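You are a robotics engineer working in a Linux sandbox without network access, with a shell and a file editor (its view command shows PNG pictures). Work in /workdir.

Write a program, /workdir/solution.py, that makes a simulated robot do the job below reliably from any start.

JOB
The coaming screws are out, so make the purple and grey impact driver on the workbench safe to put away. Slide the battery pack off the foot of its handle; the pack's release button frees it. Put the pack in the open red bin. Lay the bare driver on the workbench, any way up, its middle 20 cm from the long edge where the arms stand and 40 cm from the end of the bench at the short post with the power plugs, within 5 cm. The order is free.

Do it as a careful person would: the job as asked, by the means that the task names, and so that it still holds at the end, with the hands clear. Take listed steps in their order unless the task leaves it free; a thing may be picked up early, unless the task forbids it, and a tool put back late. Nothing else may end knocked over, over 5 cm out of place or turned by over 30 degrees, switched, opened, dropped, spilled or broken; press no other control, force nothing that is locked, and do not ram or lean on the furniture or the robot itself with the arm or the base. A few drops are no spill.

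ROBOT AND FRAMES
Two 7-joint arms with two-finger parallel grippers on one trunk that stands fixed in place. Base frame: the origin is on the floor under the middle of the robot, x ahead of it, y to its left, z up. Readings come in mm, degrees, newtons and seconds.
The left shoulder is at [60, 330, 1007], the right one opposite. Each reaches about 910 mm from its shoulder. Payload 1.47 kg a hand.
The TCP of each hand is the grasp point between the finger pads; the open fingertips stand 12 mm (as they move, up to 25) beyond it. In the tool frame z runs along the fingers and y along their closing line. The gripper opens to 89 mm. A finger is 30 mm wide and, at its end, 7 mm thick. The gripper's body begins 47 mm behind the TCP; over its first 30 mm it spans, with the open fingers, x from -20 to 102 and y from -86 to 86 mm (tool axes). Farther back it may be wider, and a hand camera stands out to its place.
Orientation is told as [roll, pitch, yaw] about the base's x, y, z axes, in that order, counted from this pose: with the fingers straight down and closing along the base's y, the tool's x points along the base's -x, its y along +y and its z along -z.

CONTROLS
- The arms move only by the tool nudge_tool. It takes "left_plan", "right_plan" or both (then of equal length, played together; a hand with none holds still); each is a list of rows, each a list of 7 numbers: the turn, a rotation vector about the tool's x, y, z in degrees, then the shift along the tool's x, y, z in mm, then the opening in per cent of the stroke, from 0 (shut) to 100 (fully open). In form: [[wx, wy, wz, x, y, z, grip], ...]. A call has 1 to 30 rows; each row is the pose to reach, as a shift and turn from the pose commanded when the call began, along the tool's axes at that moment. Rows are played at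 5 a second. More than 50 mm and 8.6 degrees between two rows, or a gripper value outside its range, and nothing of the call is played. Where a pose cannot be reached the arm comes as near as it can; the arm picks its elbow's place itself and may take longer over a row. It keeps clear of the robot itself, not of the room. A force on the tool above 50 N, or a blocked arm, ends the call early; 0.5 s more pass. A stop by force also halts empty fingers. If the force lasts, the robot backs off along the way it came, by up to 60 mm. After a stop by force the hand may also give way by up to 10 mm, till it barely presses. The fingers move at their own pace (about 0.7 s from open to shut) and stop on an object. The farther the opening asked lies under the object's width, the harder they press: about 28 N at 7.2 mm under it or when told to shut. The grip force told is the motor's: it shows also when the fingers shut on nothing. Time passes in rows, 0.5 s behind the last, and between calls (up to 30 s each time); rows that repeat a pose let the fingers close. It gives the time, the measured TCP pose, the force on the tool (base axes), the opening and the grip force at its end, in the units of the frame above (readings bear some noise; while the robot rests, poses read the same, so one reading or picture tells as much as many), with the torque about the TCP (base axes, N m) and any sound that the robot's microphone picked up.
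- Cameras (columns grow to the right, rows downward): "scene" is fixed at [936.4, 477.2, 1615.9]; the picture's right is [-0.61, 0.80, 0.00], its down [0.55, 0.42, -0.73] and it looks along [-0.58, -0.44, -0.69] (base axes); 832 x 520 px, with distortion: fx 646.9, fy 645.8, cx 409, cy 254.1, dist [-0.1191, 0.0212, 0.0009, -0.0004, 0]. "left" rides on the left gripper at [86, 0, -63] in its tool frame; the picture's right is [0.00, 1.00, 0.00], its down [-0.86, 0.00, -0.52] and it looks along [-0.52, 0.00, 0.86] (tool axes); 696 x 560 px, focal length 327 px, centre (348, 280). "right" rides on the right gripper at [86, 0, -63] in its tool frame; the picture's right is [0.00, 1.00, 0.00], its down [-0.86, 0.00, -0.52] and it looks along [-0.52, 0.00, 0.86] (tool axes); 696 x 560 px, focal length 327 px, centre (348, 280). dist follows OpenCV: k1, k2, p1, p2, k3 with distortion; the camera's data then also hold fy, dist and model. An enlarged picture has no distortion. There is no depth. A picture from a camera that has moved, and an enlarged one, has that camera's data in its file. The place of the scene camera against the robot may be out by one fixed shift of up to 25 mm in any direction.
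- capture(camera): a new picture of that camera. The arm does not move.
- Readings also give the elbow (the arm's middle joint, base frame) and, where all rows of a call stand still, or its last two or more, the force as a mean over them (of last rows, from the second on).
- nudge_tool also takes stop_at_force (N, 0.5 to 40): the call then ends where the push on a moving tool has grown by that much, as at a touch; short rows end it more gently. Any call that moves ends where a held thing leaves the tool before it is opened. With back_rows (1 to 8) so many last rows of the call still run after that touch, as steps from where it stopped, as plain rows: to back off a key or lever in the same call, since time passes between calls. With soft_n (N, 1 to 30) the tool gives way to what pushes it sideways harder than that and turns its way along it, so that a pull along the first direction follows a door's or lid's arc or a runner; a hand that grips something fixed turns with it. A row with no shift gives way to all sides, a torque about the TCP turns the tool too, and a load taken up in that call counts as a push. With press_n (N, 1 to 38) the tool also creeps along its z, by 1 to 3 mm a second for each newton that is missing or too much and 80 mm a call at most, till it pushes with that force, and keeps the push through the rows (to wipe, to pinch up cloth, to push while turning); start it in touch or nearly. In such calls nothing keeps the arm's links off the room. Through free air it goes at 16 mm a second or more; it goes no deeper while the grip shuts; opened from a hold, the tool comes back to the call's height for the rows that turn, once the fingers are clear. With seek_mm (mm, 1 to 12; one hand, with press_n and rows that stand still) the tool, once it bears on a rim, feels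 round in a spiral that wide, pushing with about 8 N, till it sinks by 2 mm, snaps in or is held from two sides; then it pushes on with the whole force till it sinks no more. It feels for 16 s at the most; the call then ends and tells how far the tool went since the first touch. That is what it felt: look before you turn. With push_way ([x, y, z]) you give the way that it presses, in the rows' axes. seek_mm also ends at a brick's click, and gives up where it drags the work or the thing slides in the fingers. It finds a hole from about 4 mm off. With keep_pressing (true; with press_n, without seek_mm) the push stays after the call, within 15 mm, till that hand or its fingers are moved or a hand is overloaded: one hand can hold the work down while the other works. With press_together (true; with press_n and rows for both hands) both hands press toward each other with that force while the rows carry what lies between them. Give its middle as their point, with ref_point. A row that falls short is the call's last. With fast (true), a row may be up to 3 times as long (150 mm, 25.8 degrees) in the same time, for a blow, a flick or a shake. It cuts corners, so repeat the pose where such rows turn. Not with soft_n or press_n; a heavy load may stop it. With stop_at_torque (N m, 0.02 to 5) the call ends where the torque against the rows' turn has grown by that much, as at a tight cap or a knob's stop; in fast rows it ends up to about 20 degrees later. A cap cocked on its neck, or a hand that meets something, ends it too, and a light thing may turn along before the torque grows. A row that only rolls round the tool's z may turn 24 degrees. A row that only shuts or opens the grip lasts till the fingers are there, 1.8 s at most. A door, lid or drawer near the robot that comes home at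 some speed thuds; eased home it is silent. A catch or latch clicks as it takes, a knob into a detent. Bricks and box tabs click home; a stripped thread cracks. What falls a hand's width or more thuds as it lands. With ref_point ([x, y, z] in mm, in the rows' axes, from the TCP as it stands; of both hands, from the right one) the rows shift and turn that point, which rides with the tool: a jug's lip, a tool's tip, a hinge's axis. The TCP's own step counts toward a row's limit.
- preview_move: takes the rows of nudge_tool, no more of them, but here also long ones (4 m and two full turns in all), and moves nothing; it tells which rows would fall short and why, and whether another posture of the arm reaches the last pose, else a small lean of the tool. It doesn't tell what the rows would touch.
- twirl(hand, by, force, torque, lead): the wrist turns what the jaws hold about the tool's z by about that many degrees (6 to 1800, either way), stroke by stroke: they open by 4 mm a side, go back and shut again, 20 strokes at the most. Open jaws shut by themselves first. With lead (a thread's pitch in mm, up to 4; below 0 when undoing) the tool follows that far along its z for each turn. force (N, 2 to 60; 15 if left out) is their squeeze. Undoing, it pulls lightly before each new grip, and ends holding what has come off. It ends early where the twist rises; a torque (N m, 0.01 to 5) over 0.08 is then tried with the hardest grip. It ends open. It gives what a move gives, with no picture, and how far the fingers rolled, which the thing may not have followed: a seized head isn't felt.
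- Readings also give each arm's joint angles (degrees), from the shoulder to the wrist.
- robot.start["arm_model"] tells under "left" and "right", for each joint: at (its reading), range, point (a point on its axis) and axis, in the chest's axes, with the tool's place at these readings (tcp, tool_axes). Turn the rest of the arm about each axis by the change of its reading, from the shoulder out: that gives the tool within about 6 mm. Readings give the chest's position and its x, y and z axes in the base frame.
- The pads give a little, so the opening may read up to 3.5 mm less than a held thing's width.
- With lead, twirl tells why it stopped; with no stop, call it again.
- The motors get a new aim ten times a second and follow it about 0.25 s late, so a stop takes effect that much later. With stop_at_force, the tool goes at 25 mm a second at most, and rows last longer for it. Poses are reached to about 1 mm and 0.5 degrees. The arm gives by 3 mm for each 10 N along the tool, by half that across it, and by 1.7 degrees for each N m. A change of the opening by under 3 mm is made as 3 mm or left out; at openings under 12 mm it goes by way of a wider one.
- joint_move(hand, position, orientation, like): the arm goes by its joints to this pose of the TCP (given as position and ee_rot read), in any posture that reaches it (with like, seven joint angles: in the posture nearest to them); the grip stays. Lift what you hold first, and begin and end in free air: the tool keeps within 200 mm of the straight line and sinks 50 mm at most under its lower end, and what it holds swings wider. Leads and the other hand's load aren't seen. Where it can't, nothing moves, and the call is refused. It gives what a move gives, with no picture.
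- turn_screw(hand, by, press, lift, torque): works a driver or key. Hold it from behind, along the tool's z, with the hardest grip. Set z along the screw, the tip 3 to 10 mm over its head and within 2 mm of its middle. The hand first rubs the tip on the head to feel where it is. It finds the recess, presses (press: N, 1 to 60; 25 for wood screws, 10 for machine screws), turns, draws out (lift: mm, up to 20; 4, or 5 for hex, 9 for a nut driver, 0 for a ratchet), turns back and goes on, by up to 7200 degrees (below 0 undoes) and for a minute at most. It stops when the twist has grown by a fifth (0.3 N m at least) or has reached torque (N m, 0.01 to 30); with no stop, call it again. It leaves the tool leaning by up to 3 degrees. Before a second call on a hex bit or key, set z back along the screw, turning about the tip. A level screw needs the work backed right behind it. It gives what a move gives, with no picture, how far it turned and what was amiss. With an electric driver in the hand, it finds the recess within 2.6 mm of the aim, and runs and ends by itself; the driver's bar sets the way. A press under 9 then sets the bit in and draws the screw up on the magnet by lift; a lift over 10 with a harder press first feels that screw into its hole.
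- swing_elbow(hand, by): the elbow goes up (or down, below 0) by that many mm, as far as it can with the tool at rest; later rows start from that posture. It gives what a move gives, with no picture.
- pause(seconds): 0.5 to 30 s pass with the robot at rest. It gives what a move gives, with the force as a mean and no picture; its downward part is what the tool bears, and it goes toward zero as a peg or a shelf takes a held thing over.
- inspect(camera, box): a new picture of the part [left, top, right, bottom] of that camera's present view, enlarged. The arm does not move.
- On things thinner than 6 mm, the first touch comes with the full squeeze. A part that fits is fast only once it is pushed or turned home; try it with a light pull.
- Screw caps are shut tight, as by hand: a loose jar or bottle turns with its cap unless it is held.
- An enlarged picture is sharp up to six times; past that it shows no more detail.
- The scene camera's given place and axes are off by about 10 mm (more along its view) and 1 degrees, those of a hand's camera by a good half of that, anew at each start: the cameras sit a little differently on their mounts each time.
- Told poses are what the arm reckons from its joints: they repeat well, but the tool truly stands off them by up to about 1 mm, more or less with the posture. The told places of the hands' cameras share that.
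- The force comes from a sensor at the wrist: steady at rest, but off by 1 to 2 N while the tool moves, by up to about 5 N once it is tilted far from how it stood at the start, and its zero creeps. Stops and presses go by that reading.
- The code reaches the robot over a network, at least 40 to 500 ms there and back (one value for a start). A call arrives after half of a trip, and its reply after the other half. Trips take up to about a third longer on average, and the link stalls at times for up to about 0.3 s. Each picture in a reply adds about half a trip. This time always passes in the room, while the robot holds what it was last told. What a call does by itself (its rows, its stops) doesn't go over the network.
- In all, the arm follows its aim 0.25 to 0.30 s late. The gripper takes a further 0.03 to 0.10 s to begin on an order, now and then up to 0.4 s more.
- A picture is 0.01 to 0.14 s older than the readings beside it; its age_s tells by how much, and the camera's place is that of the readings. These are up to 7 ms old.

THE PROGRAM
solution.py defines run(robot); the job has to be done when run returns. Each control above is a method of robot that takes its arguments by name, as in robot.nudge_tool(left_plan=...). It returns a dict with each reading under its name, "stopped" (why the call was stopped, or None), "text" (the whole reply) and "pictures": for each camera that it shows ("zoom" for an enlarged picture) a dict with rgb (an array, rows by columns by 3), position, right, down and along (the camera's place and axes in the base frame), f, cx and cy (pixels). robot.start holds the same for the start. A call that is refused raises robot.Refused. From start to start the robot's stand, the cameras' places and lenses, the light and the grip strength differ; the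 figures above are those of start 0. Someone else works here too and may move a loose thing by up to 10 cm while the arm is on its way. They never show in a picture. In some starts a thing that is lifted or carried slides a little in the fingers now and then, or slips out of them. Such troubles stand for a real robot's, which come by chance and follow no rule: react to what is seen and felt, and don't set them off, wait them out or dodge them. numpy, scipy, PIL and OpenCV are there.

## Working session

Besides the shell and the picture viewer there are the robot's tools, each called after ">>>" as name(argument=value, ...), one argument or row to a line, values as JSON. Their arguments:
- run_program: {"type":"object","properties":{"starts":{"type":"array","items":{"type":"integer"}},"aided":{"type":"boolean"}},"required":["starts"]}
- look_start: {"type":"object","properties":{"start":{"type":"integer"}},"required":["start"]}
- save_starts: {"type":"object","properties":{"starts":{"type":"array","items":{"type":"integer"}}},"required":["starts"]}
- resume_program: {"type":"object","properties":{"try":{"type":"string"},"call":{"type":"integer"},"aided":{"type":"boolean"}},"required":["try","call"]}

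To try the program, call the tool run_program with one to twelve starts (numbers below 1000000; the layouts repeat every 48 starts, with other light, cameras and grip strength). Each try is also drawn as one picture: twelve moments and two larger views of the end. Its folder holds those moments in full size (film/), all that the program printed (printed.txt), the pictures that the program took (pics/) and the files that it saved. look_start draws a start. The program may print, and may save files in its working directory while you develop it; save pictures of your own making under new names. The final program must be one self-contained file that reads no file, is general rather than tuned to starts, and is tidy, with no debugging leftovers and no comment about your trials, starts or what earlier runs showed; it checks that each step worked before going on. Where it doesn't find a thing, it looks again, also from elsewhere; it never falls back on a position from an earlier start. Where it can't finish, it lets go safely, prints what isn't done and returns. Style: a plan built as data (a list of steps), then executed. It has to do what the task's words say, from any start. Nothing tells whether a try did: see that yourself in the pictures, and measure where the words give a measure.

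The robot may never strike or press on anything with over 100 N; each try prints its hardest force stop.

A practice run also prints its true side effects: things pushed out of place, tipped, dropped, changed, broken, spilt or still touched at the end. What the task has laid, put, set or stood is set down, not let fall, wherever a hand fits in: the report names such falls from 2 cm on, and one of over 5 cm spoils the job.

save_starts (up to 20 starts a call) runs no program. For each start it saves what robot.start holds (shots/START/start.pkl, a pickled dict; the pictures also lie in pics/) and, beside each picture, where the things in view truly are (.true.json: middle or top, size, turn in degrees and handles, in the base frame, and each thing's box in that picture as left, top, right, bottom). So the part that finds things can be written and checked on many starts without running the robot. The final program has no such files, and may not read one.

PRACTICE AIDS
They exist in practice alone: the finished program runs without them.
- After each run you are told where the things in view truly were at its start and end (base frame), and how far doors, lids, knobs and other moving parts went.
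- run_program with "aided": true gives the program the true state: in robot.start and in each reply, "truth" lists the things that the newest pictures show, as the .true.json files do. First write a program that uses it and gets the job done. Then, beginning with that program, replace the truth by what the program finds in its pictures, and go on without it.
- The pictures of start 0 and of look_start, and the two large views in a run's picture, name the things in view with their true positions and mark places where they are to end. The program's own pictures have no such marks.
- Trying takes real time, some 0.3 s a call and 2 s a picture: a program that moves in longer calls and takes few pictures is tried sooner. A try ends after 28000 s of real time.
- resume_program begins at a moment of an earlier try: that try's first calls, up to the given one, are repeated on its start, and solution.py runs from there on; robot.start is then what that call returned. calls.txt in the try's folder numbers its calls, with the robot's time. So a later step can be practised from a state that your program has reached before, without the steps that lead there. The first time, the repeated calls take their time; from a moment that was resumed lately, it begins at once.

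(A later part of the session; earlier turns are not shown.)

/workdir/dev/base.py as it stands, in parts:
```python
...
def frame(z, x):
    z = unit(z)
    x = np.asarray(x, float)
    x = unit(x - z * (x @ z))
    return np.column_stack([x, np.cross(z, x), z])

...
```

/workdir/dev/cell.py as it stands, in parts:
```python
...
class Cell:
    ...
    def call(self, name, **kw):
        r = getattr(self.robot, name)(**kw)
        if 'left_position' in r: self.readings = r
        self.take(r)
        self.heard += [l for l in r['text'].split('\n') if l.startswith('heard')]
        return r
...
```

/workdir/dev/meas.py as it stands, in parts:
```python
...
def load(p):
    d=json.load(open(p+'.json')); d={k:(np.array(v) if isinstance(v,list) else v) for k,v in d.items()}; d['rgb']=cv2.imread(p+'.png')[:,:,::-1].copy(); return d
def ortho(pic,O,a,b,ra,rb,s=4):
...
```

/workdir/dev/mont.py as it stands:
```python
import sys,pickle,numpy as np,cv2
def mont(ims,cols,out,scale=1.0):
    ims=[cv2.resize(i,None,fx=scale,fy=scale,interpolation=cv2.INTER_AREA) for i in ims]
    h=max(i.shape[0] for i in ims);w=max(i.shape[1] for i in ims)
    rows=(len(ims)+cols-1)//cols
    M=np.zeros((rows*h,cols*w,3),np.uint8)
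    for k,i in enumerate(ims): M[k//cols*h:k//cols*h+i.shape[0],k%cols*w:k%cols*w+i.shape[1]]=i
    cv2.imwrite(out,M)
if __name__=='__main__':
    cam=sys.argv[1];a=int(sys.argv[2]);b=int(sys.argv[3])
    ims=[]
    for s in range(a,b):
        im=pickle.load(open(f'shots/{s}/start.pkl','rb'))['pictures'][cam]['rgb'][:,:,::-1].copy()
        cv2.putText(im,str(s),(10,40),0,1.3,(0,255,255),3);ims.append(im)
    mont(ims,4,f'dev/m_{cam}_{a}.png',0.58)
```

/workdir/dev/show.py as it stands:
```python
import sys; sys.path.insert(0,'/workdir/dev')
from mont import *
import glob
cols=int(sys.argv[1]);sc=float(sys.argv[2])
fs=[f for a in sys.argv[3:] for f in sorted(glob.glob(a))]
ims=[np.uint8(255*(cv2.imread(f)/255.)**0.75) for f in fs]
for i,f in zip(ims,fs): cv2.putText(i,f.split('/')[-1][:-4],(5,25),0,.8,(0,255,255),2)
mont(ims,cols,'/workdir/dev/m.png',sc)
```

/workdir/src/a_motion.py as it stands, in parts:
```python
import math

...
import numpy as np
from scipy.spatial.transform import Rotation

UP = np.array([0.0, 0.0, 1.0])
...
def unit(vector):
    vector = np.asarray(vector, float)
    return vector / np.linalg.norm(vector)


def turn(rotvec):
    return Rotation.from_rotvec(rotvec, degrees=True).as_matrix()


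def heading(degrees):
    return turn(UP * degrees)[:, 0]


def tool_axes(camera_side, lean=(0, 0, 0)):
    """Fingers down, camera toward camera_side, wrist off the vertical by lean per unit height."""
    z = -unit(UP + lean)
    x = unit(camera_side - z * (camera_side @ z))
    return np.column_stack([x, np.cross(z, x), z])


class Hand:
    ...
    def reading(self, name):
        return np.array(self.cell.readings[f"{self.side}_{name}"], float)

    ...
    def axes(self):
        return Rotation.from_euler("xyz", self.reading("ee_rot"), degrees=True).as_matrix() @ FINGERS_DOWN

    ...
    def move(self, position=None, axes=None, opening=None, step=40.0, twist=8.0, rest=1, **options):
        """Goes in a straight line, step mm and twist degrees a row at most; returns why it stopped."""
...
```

View /workdir/runs/019_start0/film.png

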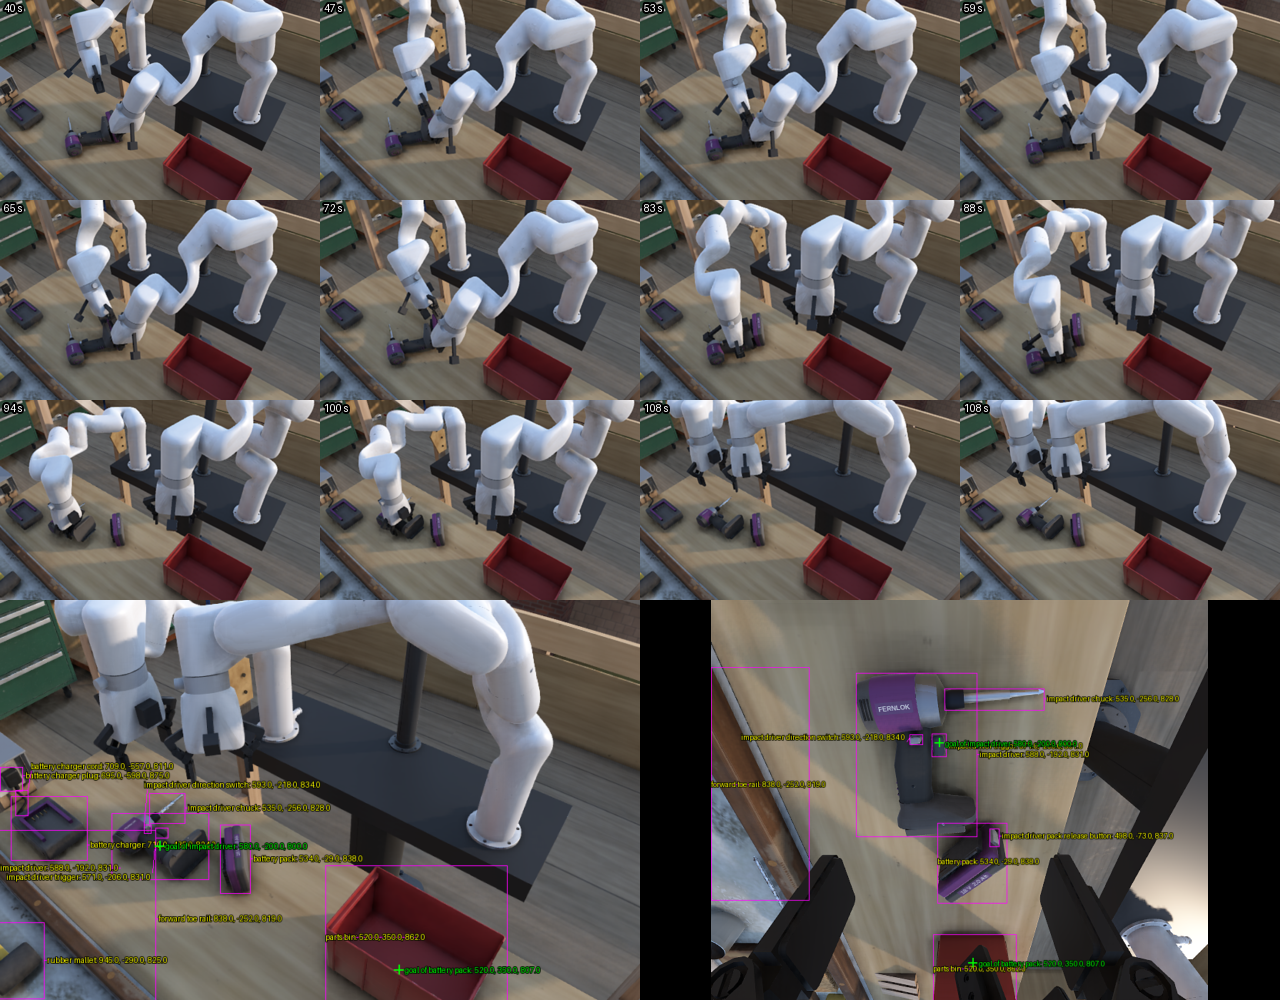

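```bash
cd /workdir; ls runs/019_start0/ runs/019_start0/film runs/019_start0/pics | tr '\n' ' '; tail -16 runs/019_start0/calls.txt | tr '\n' ';'
```

```text
runs/019_start0/: calls.txt film film.png pics printed.txt solution.py  runs/019_start0/film: 00_40s.png 01_47s.png 02_53s.png 03_59s.png 04_65s.png 05_72s.png 06_83s.png 07_88s.png 08_94s.png 09_100s.png 10_108s.png 11_108s.png  runs/019_start0/pics: 052_right.json 052_right.png 057_right.json 057_right.png 059_right.json 059_right.png 064_right.json 064_right.png 066_right.json 066_right.png 069_right.json 069_right.png 071_right.json 071_right.png 075_right.json 075_right.png 080_right.json 080_right.png 082_left.json 082_left.png 085_left.json 085_left.png 086_zoom.json 086_zoom.png 51 89.6 s nudge_tool;52 89.7 s capture;53 91.1 s nudge_tool;54 91.2 s capture;55 94.2 s nudge_tool;56 95.8 s nudge_tool;57 95.9 s capture;58 97.9 s nudge_tool;59 100.2 s nudge_tool;60 102.2 s nudge_tool;61 102.3 s capture;62 104.7 s nudge_tool;63 104.8 s capture;64 107.5 s nudge_tool;65 107.7 s capture;66 107.9 s inspect;
```

```bash
cd /workdir; cat > dev/f4.py <<'E'
CAM_AT = np.array([86.0, 0, -63])
CAM_R = np.array([[0, 1.0, 0], [-0.856, 0, -0.517], [-0.517, 0, 0.856]]).T
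def run(robot):
    c = Cell(robot); L, R = c.left, c.right
    def st(h): print(h.side, h.position, h.reading('joint angles'), h.reading('elbow'))
    st(L); st(R)
    for p in ([480, 150, 1250], [560, 0, 1350]):
        R.move([400, -200, 1150])
        L.move(p, tool_axes(UP - heading(-110), -1.2 * heading(-110)) if 0 else tool_axes(heading(60), 0.5 * heading(60))); st(L)
        L.move(p, tool_axes(heading(240), 0 * UP)); L.move(p, tool_axes(heading(60), 1.0 * heading(60))); st(L)
        c.call('capture', camera='left')
    L.move([450, 250, 1200], tool_axes(heading(60)))
    for p in ([480, -150, 1250], [540, -50, 1330]):
        R.move(p, tool_axes(heading(-60), 1.0 * heading(-60))); st(R)
        c.call('capture', camera='right')
E
sed -i 's/L.move(p, tool_axes(heading(240), 0 \* UP)); //' dev/f4.py
cat src/a_motion.py dev/cell.py dev/f4.py > solution.py
```

```text
(no output)
```

>>> run_program(
  starts=[1],
  aided=true,
)

```text
start 1: the program ran to its end; ended at 30 s after 15 calls; force stops 0; side effects: none; picture: runs/020_start1/film.png
truly, at the start (base frame, mm): impact driver middle [546.0, 17.0, 832.0], turned 44.0 degrees; battery pack middle [620.0, -53.0, 838.0], turned 44.0 degrees; parts bin middle [470.0, 300.0, 862.0], turned -180.0 degrees; staging bench top top [546.0, 30.0, 800.0], turned 90.0 degrees; impact driver direction switch middle [525.0, 35.0, 835.0], slid to -4.0 (shut -4.0, open 4.0)
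truly, at the end (base frame, mm): impact driver middle [546.0, 17.0, 832.0], turned 44.0 degrees; battery pack middle [620.0, -53.0, 838.0], turned 44.0 degrees; parts bin middle [470.0, 300.0, 862.0], turned -180.0 degrees; staging bench top top [546.0, 30.0, 800.0], turned 90.0 degrees; impact driver chuck middle [546.0, 100.0, 829.0], turned to -0.0 degrees (shut 0.0, open 360.0); impact driver direction switch middle [525.0, 35.0, 835.0], slid to -4.0 (shut -4.0, open 4.0); impact driver trigger middle [550.0, 39.0, 832.0], slid to -0.0 (shut 0.0, open 8.0)
truly, parts that move: impact driver direction switch slides from -4 (shut) to 4 (open) mm: -4 at the start, -4 to -4 on the way, -4 at the end; impact driver trigger slides from 0 (shut) to 8 (open) mm: -0 at the start, -0 to -0 on the way, -0 at the end; impact driver pack release button slides from 0 (shut) to 4 (open) mm: -0 at the start, -0 to -0 on the way, -0 at the end; impact driver chuck turns from 0 (shut) to 360 (open) degrees: -0 at the start, -0 to -0 on the way, -0 at the end
left [ 350.3  175.7 1227.8] [  46.   -20.8  -12.3   93.    -4.5  107.4 -146.6] [  28.9  378.  1299. ]
right [ 353.7 -169.  1180.4] [  70.2  -27.8  -27.5  103.8  -12.7  100.9 -137.1] [  50.9 -428.  1288. ]
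left [ 479.8  149.4 1250.2] [ 20.3  13.4 -16.5  55.5  31.8 119.9  78. ] [ 174.9  302.9 1279.9]
left [ 480.6  151.  1250. ] [ 12.   15.1 -16.6  61.2  50.  123.3  76.4] [ 185.1  319.1 1276.9]
left [ 503.2  105.9 1277.9] [  7.2  36.9  -7.9  19.7  55.2 131.1  95.5] [ 277.1  310.  1210. ]
left [ 503.   104.8 1277.8] [  7.4  36.8  -7.8  20.   55.1 130.9  95.5] [ 275.9  308.8 1210.9]
right [ 480.  -150.6 1250.1] [ 32.8  19.3 -48.3  59.8  59.5 129.3  72.7] [ 190.9 -293.  1272. ]
right [ 504.1 -106.7 1285.6] [  9.1  40.3 -33.6  17.6  84.1 135.5  97.1] [ 284.  -323.9 1201.8]
```

```bash
cd /workdir; python3 dev/show.py 2 1 $(ls runs/020_start1/pics/*.png | tail -4)
```

```text
(no output)
```

View /workdir/dev/m.png

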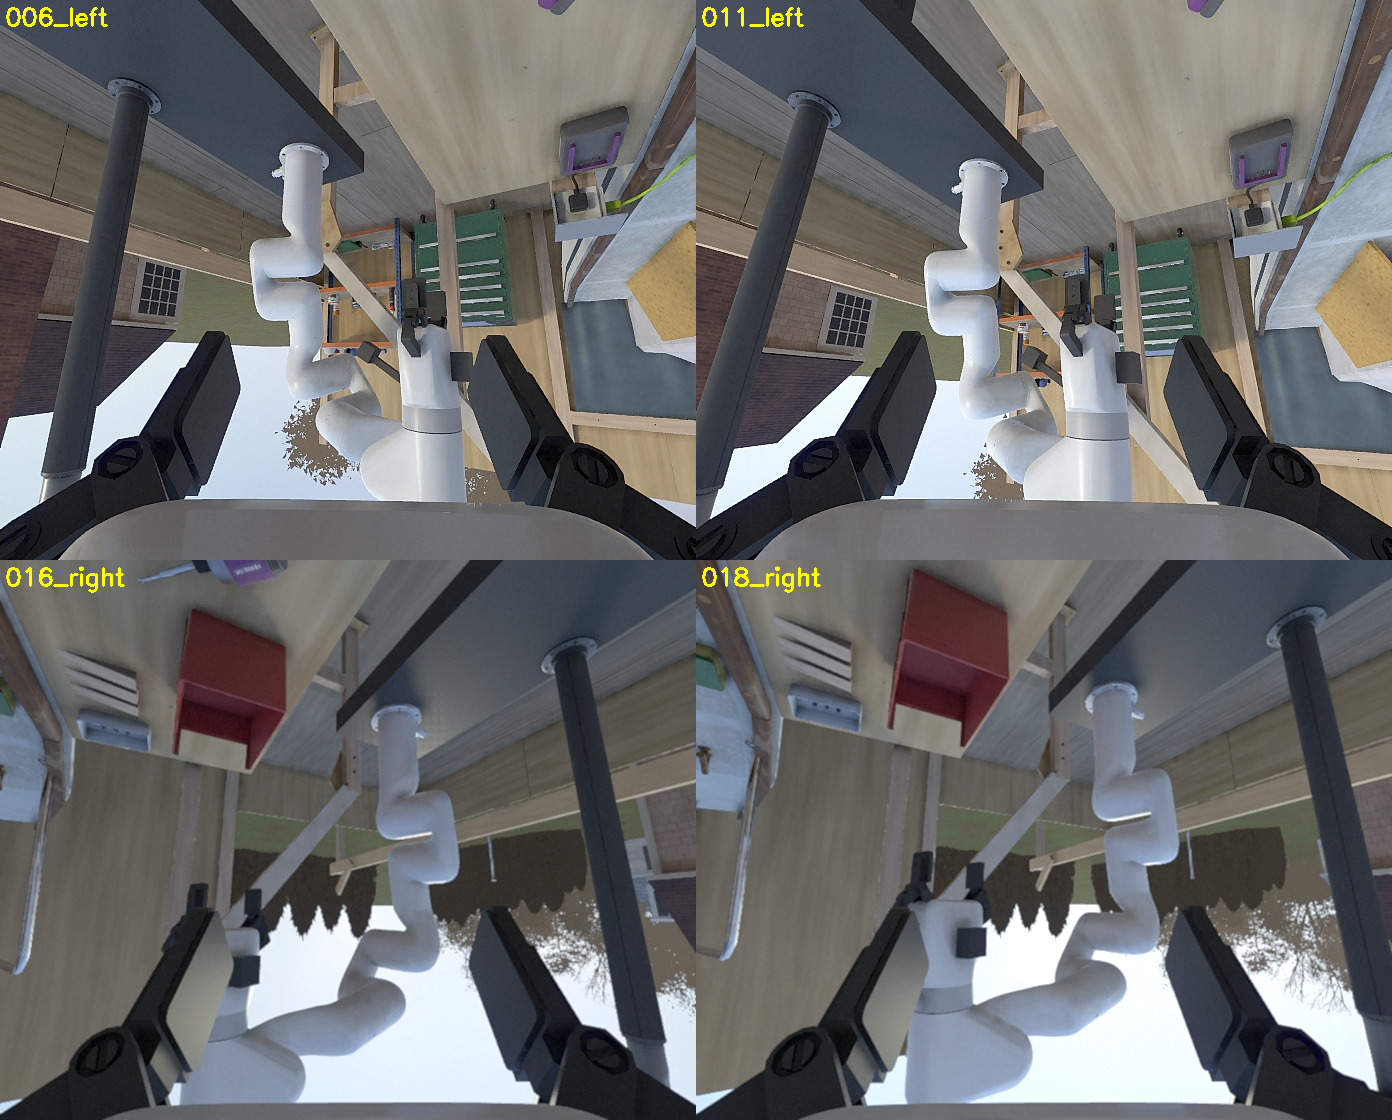

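```bash
cd /workdir; python3 dev/show.py 2 1 runs/020_start1/pics/000_right.png runs/020_start1/pics/000_scene.png
```

```text
(no output)
```

View /workdir/dev/m.png

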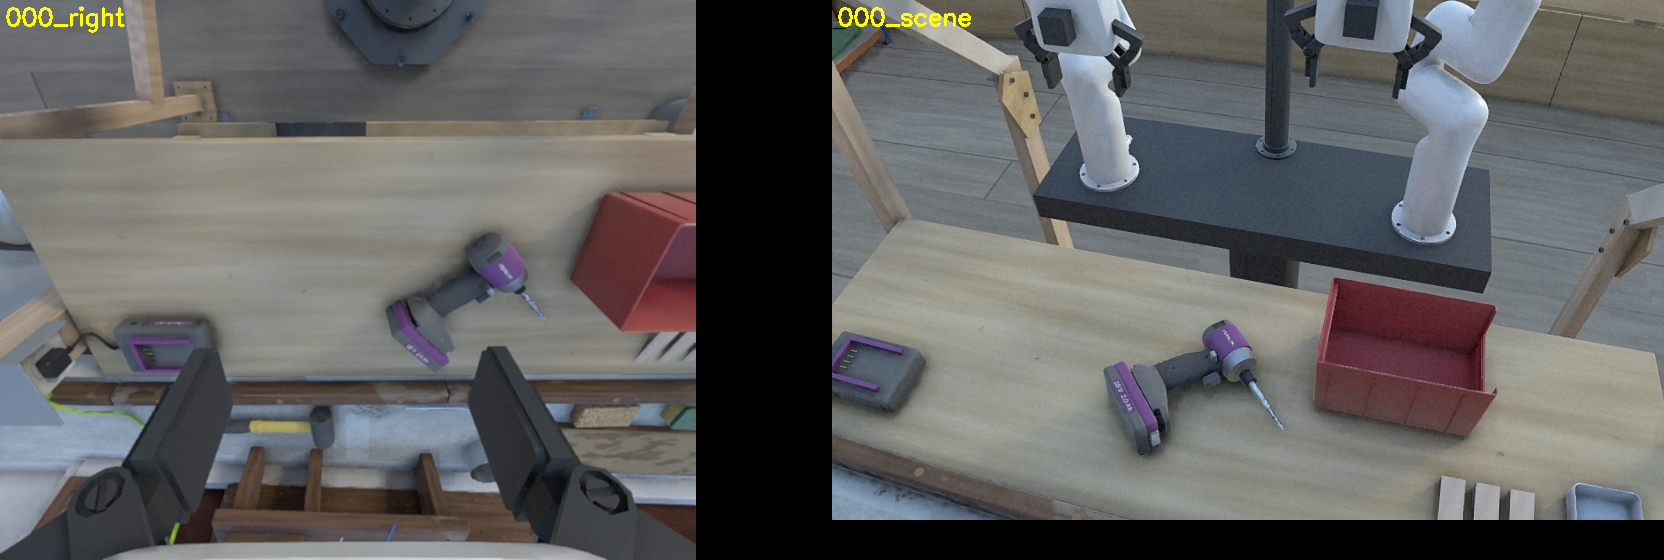

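```bash
cd /workdir; cat > dev/tri.py <<'E'
import sys; sys.path.insert(0,'dev')
from meas import *
def ray(pic,u,v):
    if 'dist' in pic:
        K=np.array([[pic['f'],0,pic['cx']],[0,pic['fy'],pic['cy']],[0,0,1]])
        x,y=cv2.undistortPoints(np.array([[[u,v]]],float),K,np.array(pic['dist'],float))[0,0]
    else: x,y=(u-pic['cx'])/pic['f'],(v-pic['cy'])/pic['f']
    return unit(pic['along']+x*pic['right']+y*pic['down'])
def tri(obs):
    A=np.zeros((3,3));b=np.zeros(3)
    for pic,u,v in obs:
        d=ray(pic,u,v);M=np.eye(3)-np.outer(d,d);A+=M;b+=M@pic['position']
    return np.linalg.solve(A,b)
def at(pic,u,v,k,val):
    d=ray(pic,u,v);return pic['position']+d*(val-pic['position'][k])/d[k]
if __name__=='__main__':
    S=load('runs/020_start1/pics/000_scene');A=load('runs/020_start1/pics/011_left');B=load('runs/020_start1/pics/016_right')
    g=tri([(S,1015-832,70),(A,1008-696,272)]);print('right knee',g)
    print([at(A,u-696,v,1,g[1]) for u,v in((1050,325),(1150,440),(1200,500))],at(S,895-832,0,1,g[1]))
    print('post',[at(A,u-696,v,1,g[1]) for u,v in((1125,225),(1135,330))],at(S,905-832,222,2,800),at(S,835-832,75,1,g[1]))
    g=tri([(S,1640-832,205),(B,352,790-560)]);print('left knee',g,at(B,260,885-560,1,g[1]))
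E
python3 dev/tri.py
```

```text
right knee [  28.37 -515.86  942.16]
[array([ 166.32, -515.86, 1107.94]), array([ 385.93, -515.86, 1355.68]), array([ 461.84, -515.86, 1445.75])] [ 263.98 -515.86 1215.02]
post [array([ 376.1 , -515.86,  883.38]), array([ 376.71, -515.86, 1140.09])] [ 345.64 -621.31  800.  ] [ 419.63 -515.86 1185.27]
left knee [-71.97 752.13 763.79] [ 265.67  752.13 1126.94]
```

```bash
cd /workdir
python3 - <<'E'
import sys; sys.path.insert(0,'dev')
from meas import *
pic=load('runs/016_start0/pics/005_left');print(pic['position'])
X,Y=np.eye(3)[:2]
ims=[ortho(pic,np.array([520,350,z]),X,Y,(-110,110),(-150,150),2) for z in (925,803)]
raw=cv2.resize(np.uint8(255*(pic['rgb'][:,:,::-1]/255.)**.7),(746,600))
cv2.imwrite('dev/m.png',np.hstack(ims+[raw]))
E
```

```text
[ 497.   398.7 1183.5]
```

View /workdir/dev/m.png

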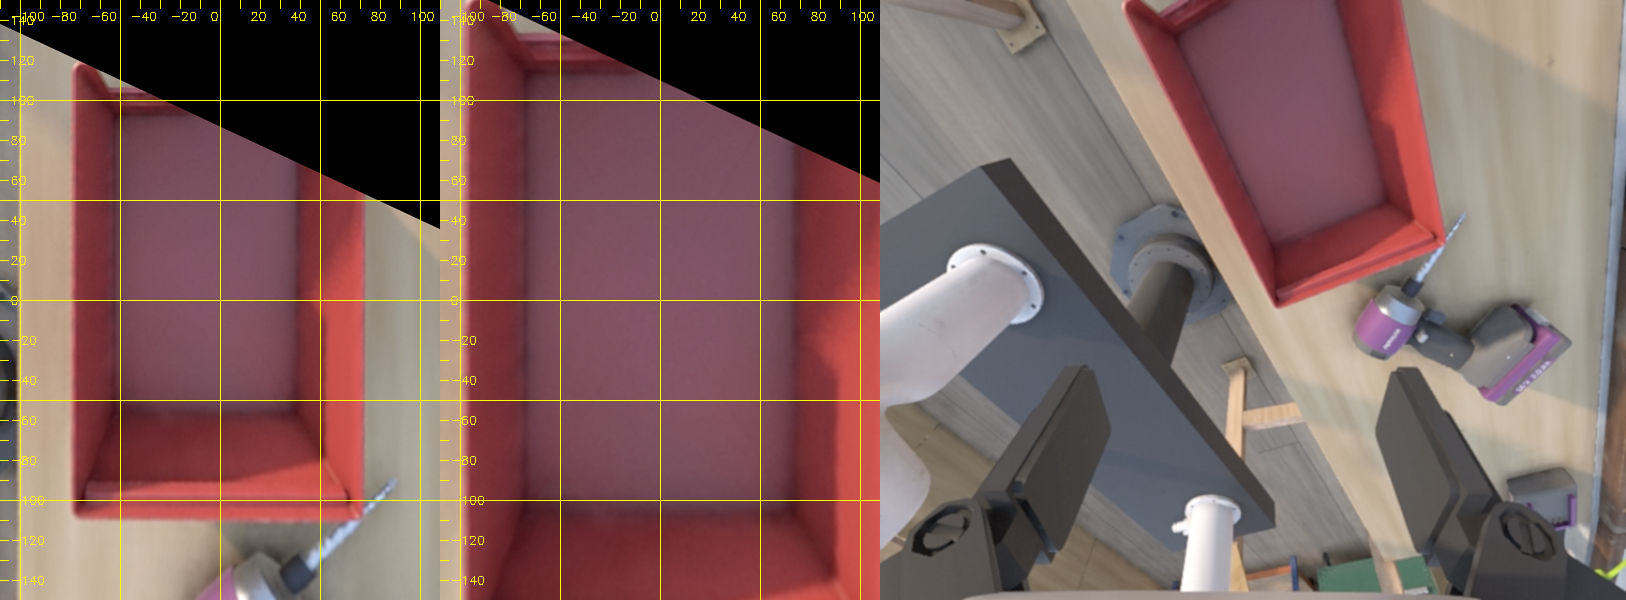

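```bash
cd /workdir
python3 - <<'E'
import cv2,numpy as np
ims=[]
for f in ['runs/016_start0/pics/005_left.png','runs/016_start0/pics/007_right.png','runs/019_start0/pics/080_right.png']:
    i=cv2.imread(f)[320:560,60:340]; ims.append(cv2.resize(np.uint8(255*(i/255.)**.55),None,fx=2,fy=2,interpolation=cv2.INTER_CUBIC))
a=np.hstack(ims)
b=np.hstack([cv2.resize(np.uint8(255*(cv2.imread(f)/255.)**.75),(560,450),interpolation=cv2.INTER_AREA) for f in ['runs/016_start0/pics/007_right.png','runs/016_start0/pics/021_right.png','runs/019_start0/pics/057_right.png']])
cv2.imwrite('dev/m.png',np.vstack([a,b]))
E
cat runs/016_start0/pics/005_left.json; python3 -c "
import pickle
for k in (0,1,2,3,7,13):
    d=pickle.load(open(f'/workdir/shots/{k}/start.pkl','rb'));p=d['pictures']['left'];print({a:b for a,b in p.items() if a in ('f','cx','cy','fy','dist')},d['left_finger_gap'])"
```

```text
{"position": [497.0, 398.7, 1183.5], "right": [0.9061, -0.4231, 0.0011], "down": [-0.3637, -0.7777, 0.5128], "along": [-0.2161, -0.4651, -0.8585], "f": 327.0, "cx": 348.0, "cy": 280.0, "age_s": 0.044}{'f': 327.0, 'cx': 348.0, 'cy': 280.0} 88.8
{'f': 327.0, 'cx': 348.0, 'cy': 280.0} 88.7
{'f': 327.0, 'cx': 348.0, 'cy': 280.0} 88.7
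{'f': 327.0, 'cx': 348.0, 'cy': 280.0} 88.7
{'f': 327.0, 'cx': 348.0, 'cy': 280.0} 88.9
{'f': 327.0, 'cx': 348.0, 'cy': 280.0} 88.7
```

View /workdir/dev/m.png

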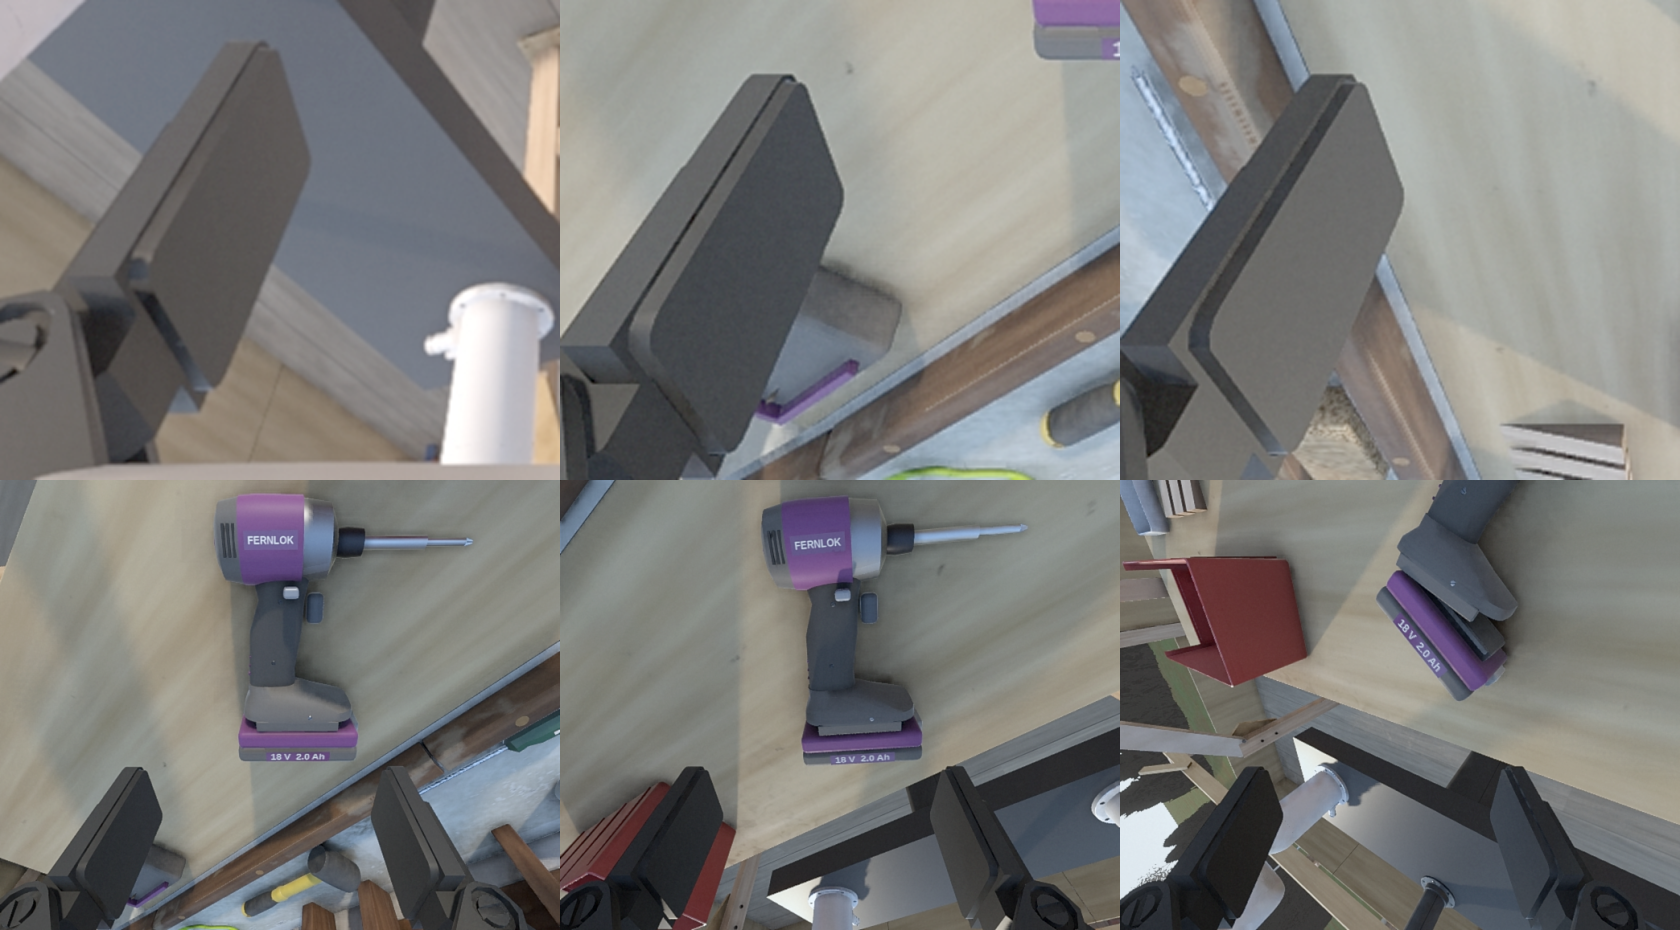

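```bash
cd /workdir; cat > src/b_vision.py <<'E'


# ---------------------------------------------------------------- seeing

COLOURS = ("purple", "red", "dark")
EDGE_DIRECTIONS = 12


def ramp(values, low, high):
    return np.clip((values - low) / (high - low), 0, 1).astype(np.float32)


class View:
    """A hand camera's picture, with maps of its colours and edges."""

    def __init__(self, picture, shift=(0, 0, 0)):
        self.origin = np.array(picture["position"], float) + shift
        self.axes = np.array([picture["right"], picture["down"], picture["along"]], float)
        self.focal = picture["f"]
        self.centre = np.array([picture["cx"], picture["cy"]]) - 0.5
        rgb = cv2.GaussianBlur(np.asarray(picture["rgb"], np.float32), (0, 0), 0.8)
        self.height, self.width = rgb.shape[:2]
        red, green, blue = np.moveaxis(rgb, 2, 0)
        total = red + green + blue + 30
        purple = (np.minimum(red, blue) - green - 0.5 * np.maximum(red - blue, 0)) / total
        self.colours = np.stack([ramp(purple, 0.02, 0.07),
                                 ramp((red - np.maximum(green, blue)) / total, 0.07, 0.14),
                                 1 - ramp(total / np.percentile(total, 70), 0.45, 0.8)])
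        self.log_rgb = np.log(rgb + 12)
        self.open = np.ones(total.shape, np.uint8)
        self.edge_maps = {}

    def project(self, points):
        local = (points - self.origin) @ self.axes.T
        return self.centre + self.focal * local[..., :2] / np.maximum(local[..., 2:], 1.0)

    def on_level(self, pixels, height):
        """Where the rays through these pixels meet a horizontal plane."""
        rays = ((pixels - self.centre) / self.focal) @ self.axes[:2] + self.axes[2]
        return self.origin + rays * (height - self.origin[2]) / np.minimum(rays[..., 2:], -1e-3)

    def edges(self, blur):
        """For each direction, how clearly the picture changes along it and not across it."""
        if blur not in self.edge_maps:
            smooth = cv2.GaussianBlur(self.log_rgb, (0, 0), 0.5 + 0.25 * blur)
            dx, dy = (cv2.Sobel(smooth, cv2.CV_32F, i, 1 - i) * (0.12 + 0.03 * blur) for i in (1, 0))
            xx, yy, xy = (dx * dx).sum(2), (dy * dy).sum(2), (dx * dy).sum(2)
            size = np.sqrt(xx + yy) + 1e-6
            weight = size / (size + 0.08)
            maps = []
            for angle in np.arange(EDGE_DIRECTIONS) * 2 * math.pi / EDGE_DIRECTIONS:
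                match = ((xx - yy) * math.cos(angle) + 2 * xy * math.sin(angle)) / size ** 2
                maps.append(cv2.GaussianBlur(weight * np.maximum(match, 0) ** 2, (0, 0), blur))
            self.edge_maps[blur] = np.stack(maps)
        return self.edge_maps[blur]

    def sample(self, maps, layers, pixels):
        """Interpolated values of the given layers at the pixels; 0 outside the picture."""
        x, y = np.moveaxis(pixels, -1, 0)
        inside = (x >= 0) & (x <= self.width - 1) & (y >= 0) & (y <= self.height - 1)
        stacked = maps.reshape(-1, self.width)
        return inside * cv2.remap(stacked, x.astype(np.float32), (y + layers * self.height).astype(np.float32),
                                  cv2.INTER_LINEAR)

    def shows(self, pixels):
        return self.sample(self.open[None], 0, pixels[None])[0] > 0

    def patches(self, colour, least):
        """Pixel lists of the connected areas of a colour, largest first."""
        mask = (self.colours[COLOURS.index(colour)] > 0.5).astype(np.uint8) * self.open
        count, labels, stats, _ = cv2.connectedComponentsWithStats(mask)
        order = sorted(range(1, count), key=lambda i: -stats[i, cv2.CC_STAT_AREA])
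        return [np.argwhere(labels == i)[:, ::-1] for i in order if stats[i, cv2.CC_STAT_AREA] >= least]


class Pose:
    def __init__(self, position, axes):
        self.position, self.axes = np.asarray(position, float), np.asarray(axes, float)

    def __call__(self, *local):
        """Base-frame place of a point (or of an array of points) given in this frame."""
        return self.position + np.squeeze(np.array(local, float)) @ self.axes.T


class Shape:
    """A rigid thing as convex parts, each a (colour, corner points) pair."""

    def __init__(self, *parts):
        self.parts = [(colour, np.array(corners, float)) for colour, corners in parts]
        self.faces = [ConvexHull(corners).equations for _, corners in self.parts]

    def hidden(self, eye, points):
        """Which of the points lie behind or inside a part, seen from eye (all in the thing's frame)."""
        rays = points - eye
        result = np.zeros(len(points), bool)
        for faces in self.faces:
            slope = rays @ faces[:, :3].T
            depth = -(faces[:, :3] @ eye + faces[:, 3] + 0.3) / np.where(abs(slope) < 1e-9, 1e-9, slope)
            enter = np.where(slope < 0, depth, 0).max(1)
            result |= enter < np.minimum(np.where(slope >= 0, depth, np.inf).min(1), 1)
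        return result

    def marks(self, pose, view, spacing):
        """Visible points on the parts' outlines with their edge directions, and on their coloured faces."""
        eye = pose.axes.T @ (view.origin - pose.position)
        rim, directions, skin, colours = [], [], [], []
        for (colour, corners), faces in zip(self.parts, self.faces):
            pixels = view.project(pose(corners))
            ring = cv2.convexHull(pixels.astype(np.float32), returnPoints=False)[:, 0]
            along = np.roll(pixels[ring], -1, 0) - pixels[ring]
            ends = np.append(0, np.cumsum(np.linalg.norm(along, axis=1)))
            at = np.arange(spacing / 2, ends[-1], max(spacing, ends[-1] / 400))
            side = np.searchsorted(ends, at) - 1
            share = ((at - ends[side]) / np.diff(ends)[side])[:, None]
            points = corners[ring[side]] * (1 - share) + corners[np.roll(ring, -1)[side]] * share
            rim.append(points)
            directions.append(np.arctan2(along[side, 0], -along[side, 1]))
            if colour in COLOURS:
                rays = points + (corners.mean(0) - points) * np.resize([0.15, 0.5], len(points))[:, None] - eye
                slope = np.minimum(rays @ faces[:, :3].T, 0)
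                depth = np.where(slope < 0, -(faces[:, :3] @ eye + faces[:, 3]) / (slope - 1e-9), 0).max(1)
                skin.append(eye + rays * depth[:, None])
                colours.append(np.full(len(rays), COLOURS.index(colour)))
        layers = np.round(np.concatenate(directions) / math.pi * EDGE_DIRECTIONS).astype(int) % EDGE_DIRECTIONS
        result = []
        for points, labels in ((np.vstack(rim), layers), (np.vstack(skin), np.concatenate(colours))):
            keep = ~self.hidden(eye, points) & view.shows(view.project(pose(points)))
            result.append((pose(points[keep]).reshape(-1, 3), labels[keep], keep.mean()))
        return result

    def fit(self, pose, view, motions, steps):
        """Moves the pose by the motions (rotation vector, shift) till it matches the picture best.

        Returns the pose and its score, from 0 to 1."""
        grid = np.array(list(itertools.product(range(-3, 4), repeat=len(motions))), float)
        motions = np.array(motions, float)
        score = 0.0
        for step in steps:
            scale = view.focal / np.linalg.norm(pose.position - view.origin)
            blur = min((0.7, 1.5, 3.0), key=lambda b: abs(b - 0.5 * step * scale))
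            spins, shifts = step * grid @ motions[:, 0], step * grid @ motions[:, 1]
            totals = np.zeros(len(grid))
            for (points, labels, _), maps, weight in zip(self.marks(pose, view, 3 + 2 * blur),
                                                         (view.edges(blur), view.colours), (0.75, 0.25)):
                if len(points) < 8:
                    return pose, 0.0
                moved = points + shifts[:, None] + np.cross(np.radians(spins)[:, None], points - pose.position)
                totals += weight * view.sample(maps, labels, view.project(moved)).mean(1)
            best = totals.argmax()
            pose, score = Pose(pose.position + shifts[best], turn(spins[best]) @ pose.axes), totals[best]
        return pose, float(score)


def block(xs, ys, zs):
    return list(itertools.product(xs, ys, zs))


def rounded(half_x, half_y, radius):
    """Outline of a rectangle with round corners."""
    return [(sx * (half_x - radius + radius * math.cos(a)), sy * (half_y - radius + radius * math.sin(a)))
            for sx in (-1, 1) for sy in (-1, 1) for a in np.linspace(0, math.pi / 2, 4)]


def fingers(gap):
    """The ends of the open fingers, in tool axes."""
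    return Shape(*[("dark", [(x, side * (gap / 2 + y), z - 8) for x, z in rounded(15, 20, 3) for y in (0, 6.5)])
                   for side in (-1, 1)])
E
sed -i 's/^import math$/import itertools\nimport math/; s/^from scipy.spatial.transform import Rotation/from scipy.spatial import ConvexHull\nfrom scipy.spatial.transform import Rotation/' src/a_motion.py
cat > dev/vz.py <<'E'
import glob,json,pickle,time,os
exec(''.join(open(f).read() for f in sorted(glob.glob('/workdir/src/[abc]_*.py'))))
np.set_printoptions(precision=1, suppress=True, linewidth=200)
CAM_AT=np.array([86.0,0,-63]); CAM_R=np.array([[0,1.0,0],[-0.856,0,-0.517],[-0.517,0,0.856]])
def load(p):
    p=p.replace('.png',''); d=json.load(open(p+'.json')); d={k:(np.array(v) if isinstance(v,list) else v) for k,v in d.items()}; d['rgb']=cv2.imread(p+'.png')[:,:,::-1].copy(); return d
def toolpose(pic):
    R=Rotation.from_matrix(np.array([pic['right'],pic['down'],pic['along']]).T@CAM_R).as_matrix()
    return Pose(pic['position']-R@CAM_AT,R)
def draw(pic,view,items,box=None,s=2,g=.65):
    im=cv2.resize(np.uint8(255*(pic['rgb'][:,:,::-1]/255.)**g),None,fx=s,fy=s,interpolation=cv2.INTER_CUBIC)
    allp=[]
    for sh,po in items:
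        (P,_,_),(Q,_,_)=sh.marks(po,view,3)
        for p in (view.project(P)+.5)*s: cv2.circle(im,(int(p[0]*8),int(p[1]*8)),6,(0,255,0),-1,cv2.LINE_AA,3); allp.append(p)
    if box=='auto':
        c=(np.min(allp,0)+np.max(allp,0))/2/s; return lambda w,h: cv2.getRectSubPix(im,(int(w*s),int(h*s)),tuple(c*s))
    return im if box is None else im[box[1]*s:box[3]*s,box[0]*s:box[2]*s]
def sheet(ims,cols):
    ims=ims+[0*ims[0]]*(-len(ims)%cols)
    cv2.imwrite('/workdir/dev/m.png',np.vstack([np.hstack(ims[i:i+cols]) for i in range(0,len(ims),cols)]))
E
cat > dev/t1.py <<'E'
exec(open('/workdir/dev/vz.py').read())
Z=np.zeros(3);out=[];ims=[]
for k in range(24):
  for h in ('left','right'):
    pic=load(f'shots/{k}/pics/000_{h}');v=View(pic);T=toolpose(pic);F=fingers(88.7)
    t=time.time()
    mo=[(Z,a) for a in v.axes]
    po,s=F.fit(T,v,mo,(4,2,1))
    po,s=F.fit(po,v,mo+[(v.axes[2]*.5,Z)],(.5,.25))
    d=T.axes.T@(po.position-T.position);w=Rotation.from_matrix(T.axes.T@po.axes).as_rotvec(degrees=True)
    out.append([*d,*w,s*100,time.time()-t])
    ims.append(draw(pic,v,[(F,po)],(60,310,640,520),2))
out=np.array(out);print(out.mean(0),out.std(0));o=np.argsort(out[:,6]);print(out[o[:6]])
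sheet([ims[i] for i in (o[0],o[1],o[-1])],1)
E
python3 dev/t1.py
```

```text
[ 2.3 -0.6 -1.1  0.  -0.  -0.  61.4  0.4] [4.2 3.2 6.3 0.2 0.  0.4 2.7 0. ]
[[ 4.9 -1.5 -3.2 -0.3 -0.   0.5 54.6  0.4]
 [ 6.3  0.8 -3.2  0.2  0.  -0.3 55.1  0.3]
 [ 5.7 -1.5 -6.5  0.2 -0.  -0.3 57.5  0.4]
 [ 1.6  1.3 -1.7  0.   0.   0.  57.7  0.3]
 [ 2.5 -2.2 -2.3 -0.1 -0.   0.2 57.8  0.4]
 [ 3.8  1.  -1.5  0.   0.   0.  57.9  0.4]]
```

View /workdir/dev/m.png

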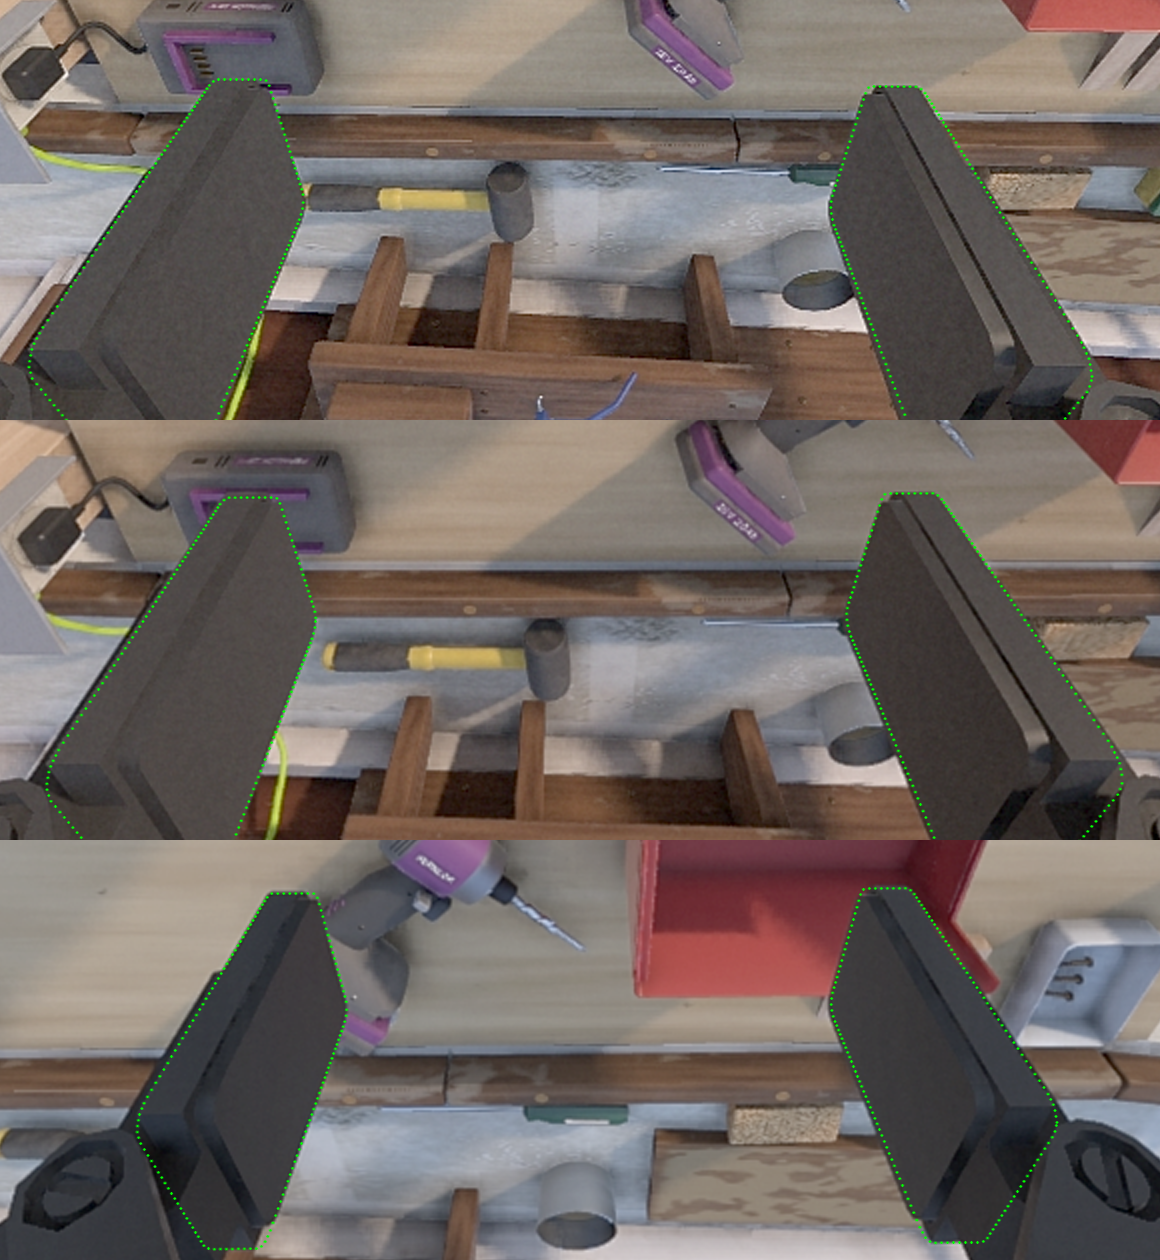

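```bash
cd /workdir; cat > src/c_things.py <<'E'


def layer(outline, *levels):
    """A solid across a driver's upright axis; each level is (height, inset of the outline)."""
    return [(u - math.copysign(inset, u), v, w - math.copysign(inset, w)) for u, w in outline for v, inset in levels]


def oval(u, v, half_u, half_w):
    return [(u + half_u * math.cos(a), v, half_w * math.sin(a)) for a in np.arange(16) * math.pi / 8]


def barrel(*sections):
    """A round part on the bit's axis; each section is (place along the axis, radius)."""
    return [(u, 160 + r * math.cos(a), r * math.sin(a)) for u, r in sections for a in np.arange(20) * math.pi / 10]


# The driver's frame has its origin in the middle of the fitted pack, u along the bit and v up the handle.
PACK_PARTS = (
    ("grey", layer(rounded(57, 38, 7), (-22, 2), (-20, 0), (-4, 0))),
    ("purple", layer(rounded(57, 38, 7), (-4, 0), (9.5, 0), (11.5, 2))),
    ("grey", block((-43, 45), (11.5, 22), (-28, 28))),
    ("grey", block((57, 61.5), (-3.5, 9.5), (-15, 15))),
)
BODY_PARTS = (
    ("grey", block((-44, 36), (12.8, 22), (-34, 34))),
    ("grey", layer(rounded(52.5, 35, 14), (22, 0), (29, 0)) + oval(-22, 48, 24, 19)),
    ("grey", oval(-22, 48, 22, 17) + oval(-16, 130, 22, 17)),
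    ("grey", barrel((-64, 25), (-46, 31))),
    ("purple", barrel((-46, 31), (1, 31))),
    ("grey", barrel((1, 31), (14, 28), (24, 18))),
    ("grey", barrel((24, 10), (46, 10))),
    ("grey", barrel((46, 4.5), (130, 3.5))),
)
PACK, BODY, DRIVER = Shape(*PACK_PARTS), Shape(*BODY_PARTS), Shape(*PACK_PARTS, *BODY_PARTS)
E
cat >> dev/vz.py <<'E'
Z3=np.zeros(3)
def calib(pic,gap=88.7):
    v=View(pic);T=toolpose(pic);F=fingers(gap);mo=[(Z3,a) for a in v.axes]
    po,s=F.fit(T,v,mo,(4,2,1,.5,.25))
    return -T.axes.T@(po.position-T.position),s
def cview(pic,off): return View(pic,toolpose(pic).axes@off)
def lying(p,yaw,tilt=-3): return Pose(p,turn(UP*yaw)@turn([tilt,0,0]))
E
cat > dev/t2.py <<'E'
exec(open('/workdir/dev/vz.py').read())
offR,_=calib(load('runs/016_start0/pics/007_right'));offL,_=calib(load('runs/016_start0/pics/000_left'));print(offR,offL,calib(load('runs/016_start0/pics/000_right')),calib(load('runs/016_start0/pics/021_right')),calib(load('runs/016_start0/pics/005_left')))
ims=[]
for f,off,p,yaw in (('016_start0/pics/007_right',offR,(670,-3,838),44),('016_start0/pics/025_left',offL,(533,-53,838),-121)):
    pic=load('runs/'+f);v=cview(pic,off);po=lying(p,yaw)
    po2,s=DRIVER.fit(po,v,[(Z3,[1,0,0]),(Z3,[0,1,0]),(UP*.6,Z3)],(2,1,.5,.25));print(po2.position-po.position,np.degrees(np.arctan2(po2.axes[1,0],po2.axes[0,0]))-yaw,s)
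    ims.append(draw(pic,v,[(DRIVER,po2)],'auto',s=2)(410,420))
sheet(ims,2)
E
python3 dev/t2.py
```

```text
[-2.2  5.8  2.7] [-2.6  3.5 -3. ] (array([-2.2,  5.7,  3.1]), 0.5957634896039963) (array([-2. ,  5.7,  2.9]), 0.5937639027833939) (array([-2.6,  3.5, -3. ]), 0.6298031061887741)
[-0.2 -0.2  0. ] -7.105427357601002e-15 0.49041879177093506
[2. 1. 0.] 0.29999999999998295 0.5128041654825211
```

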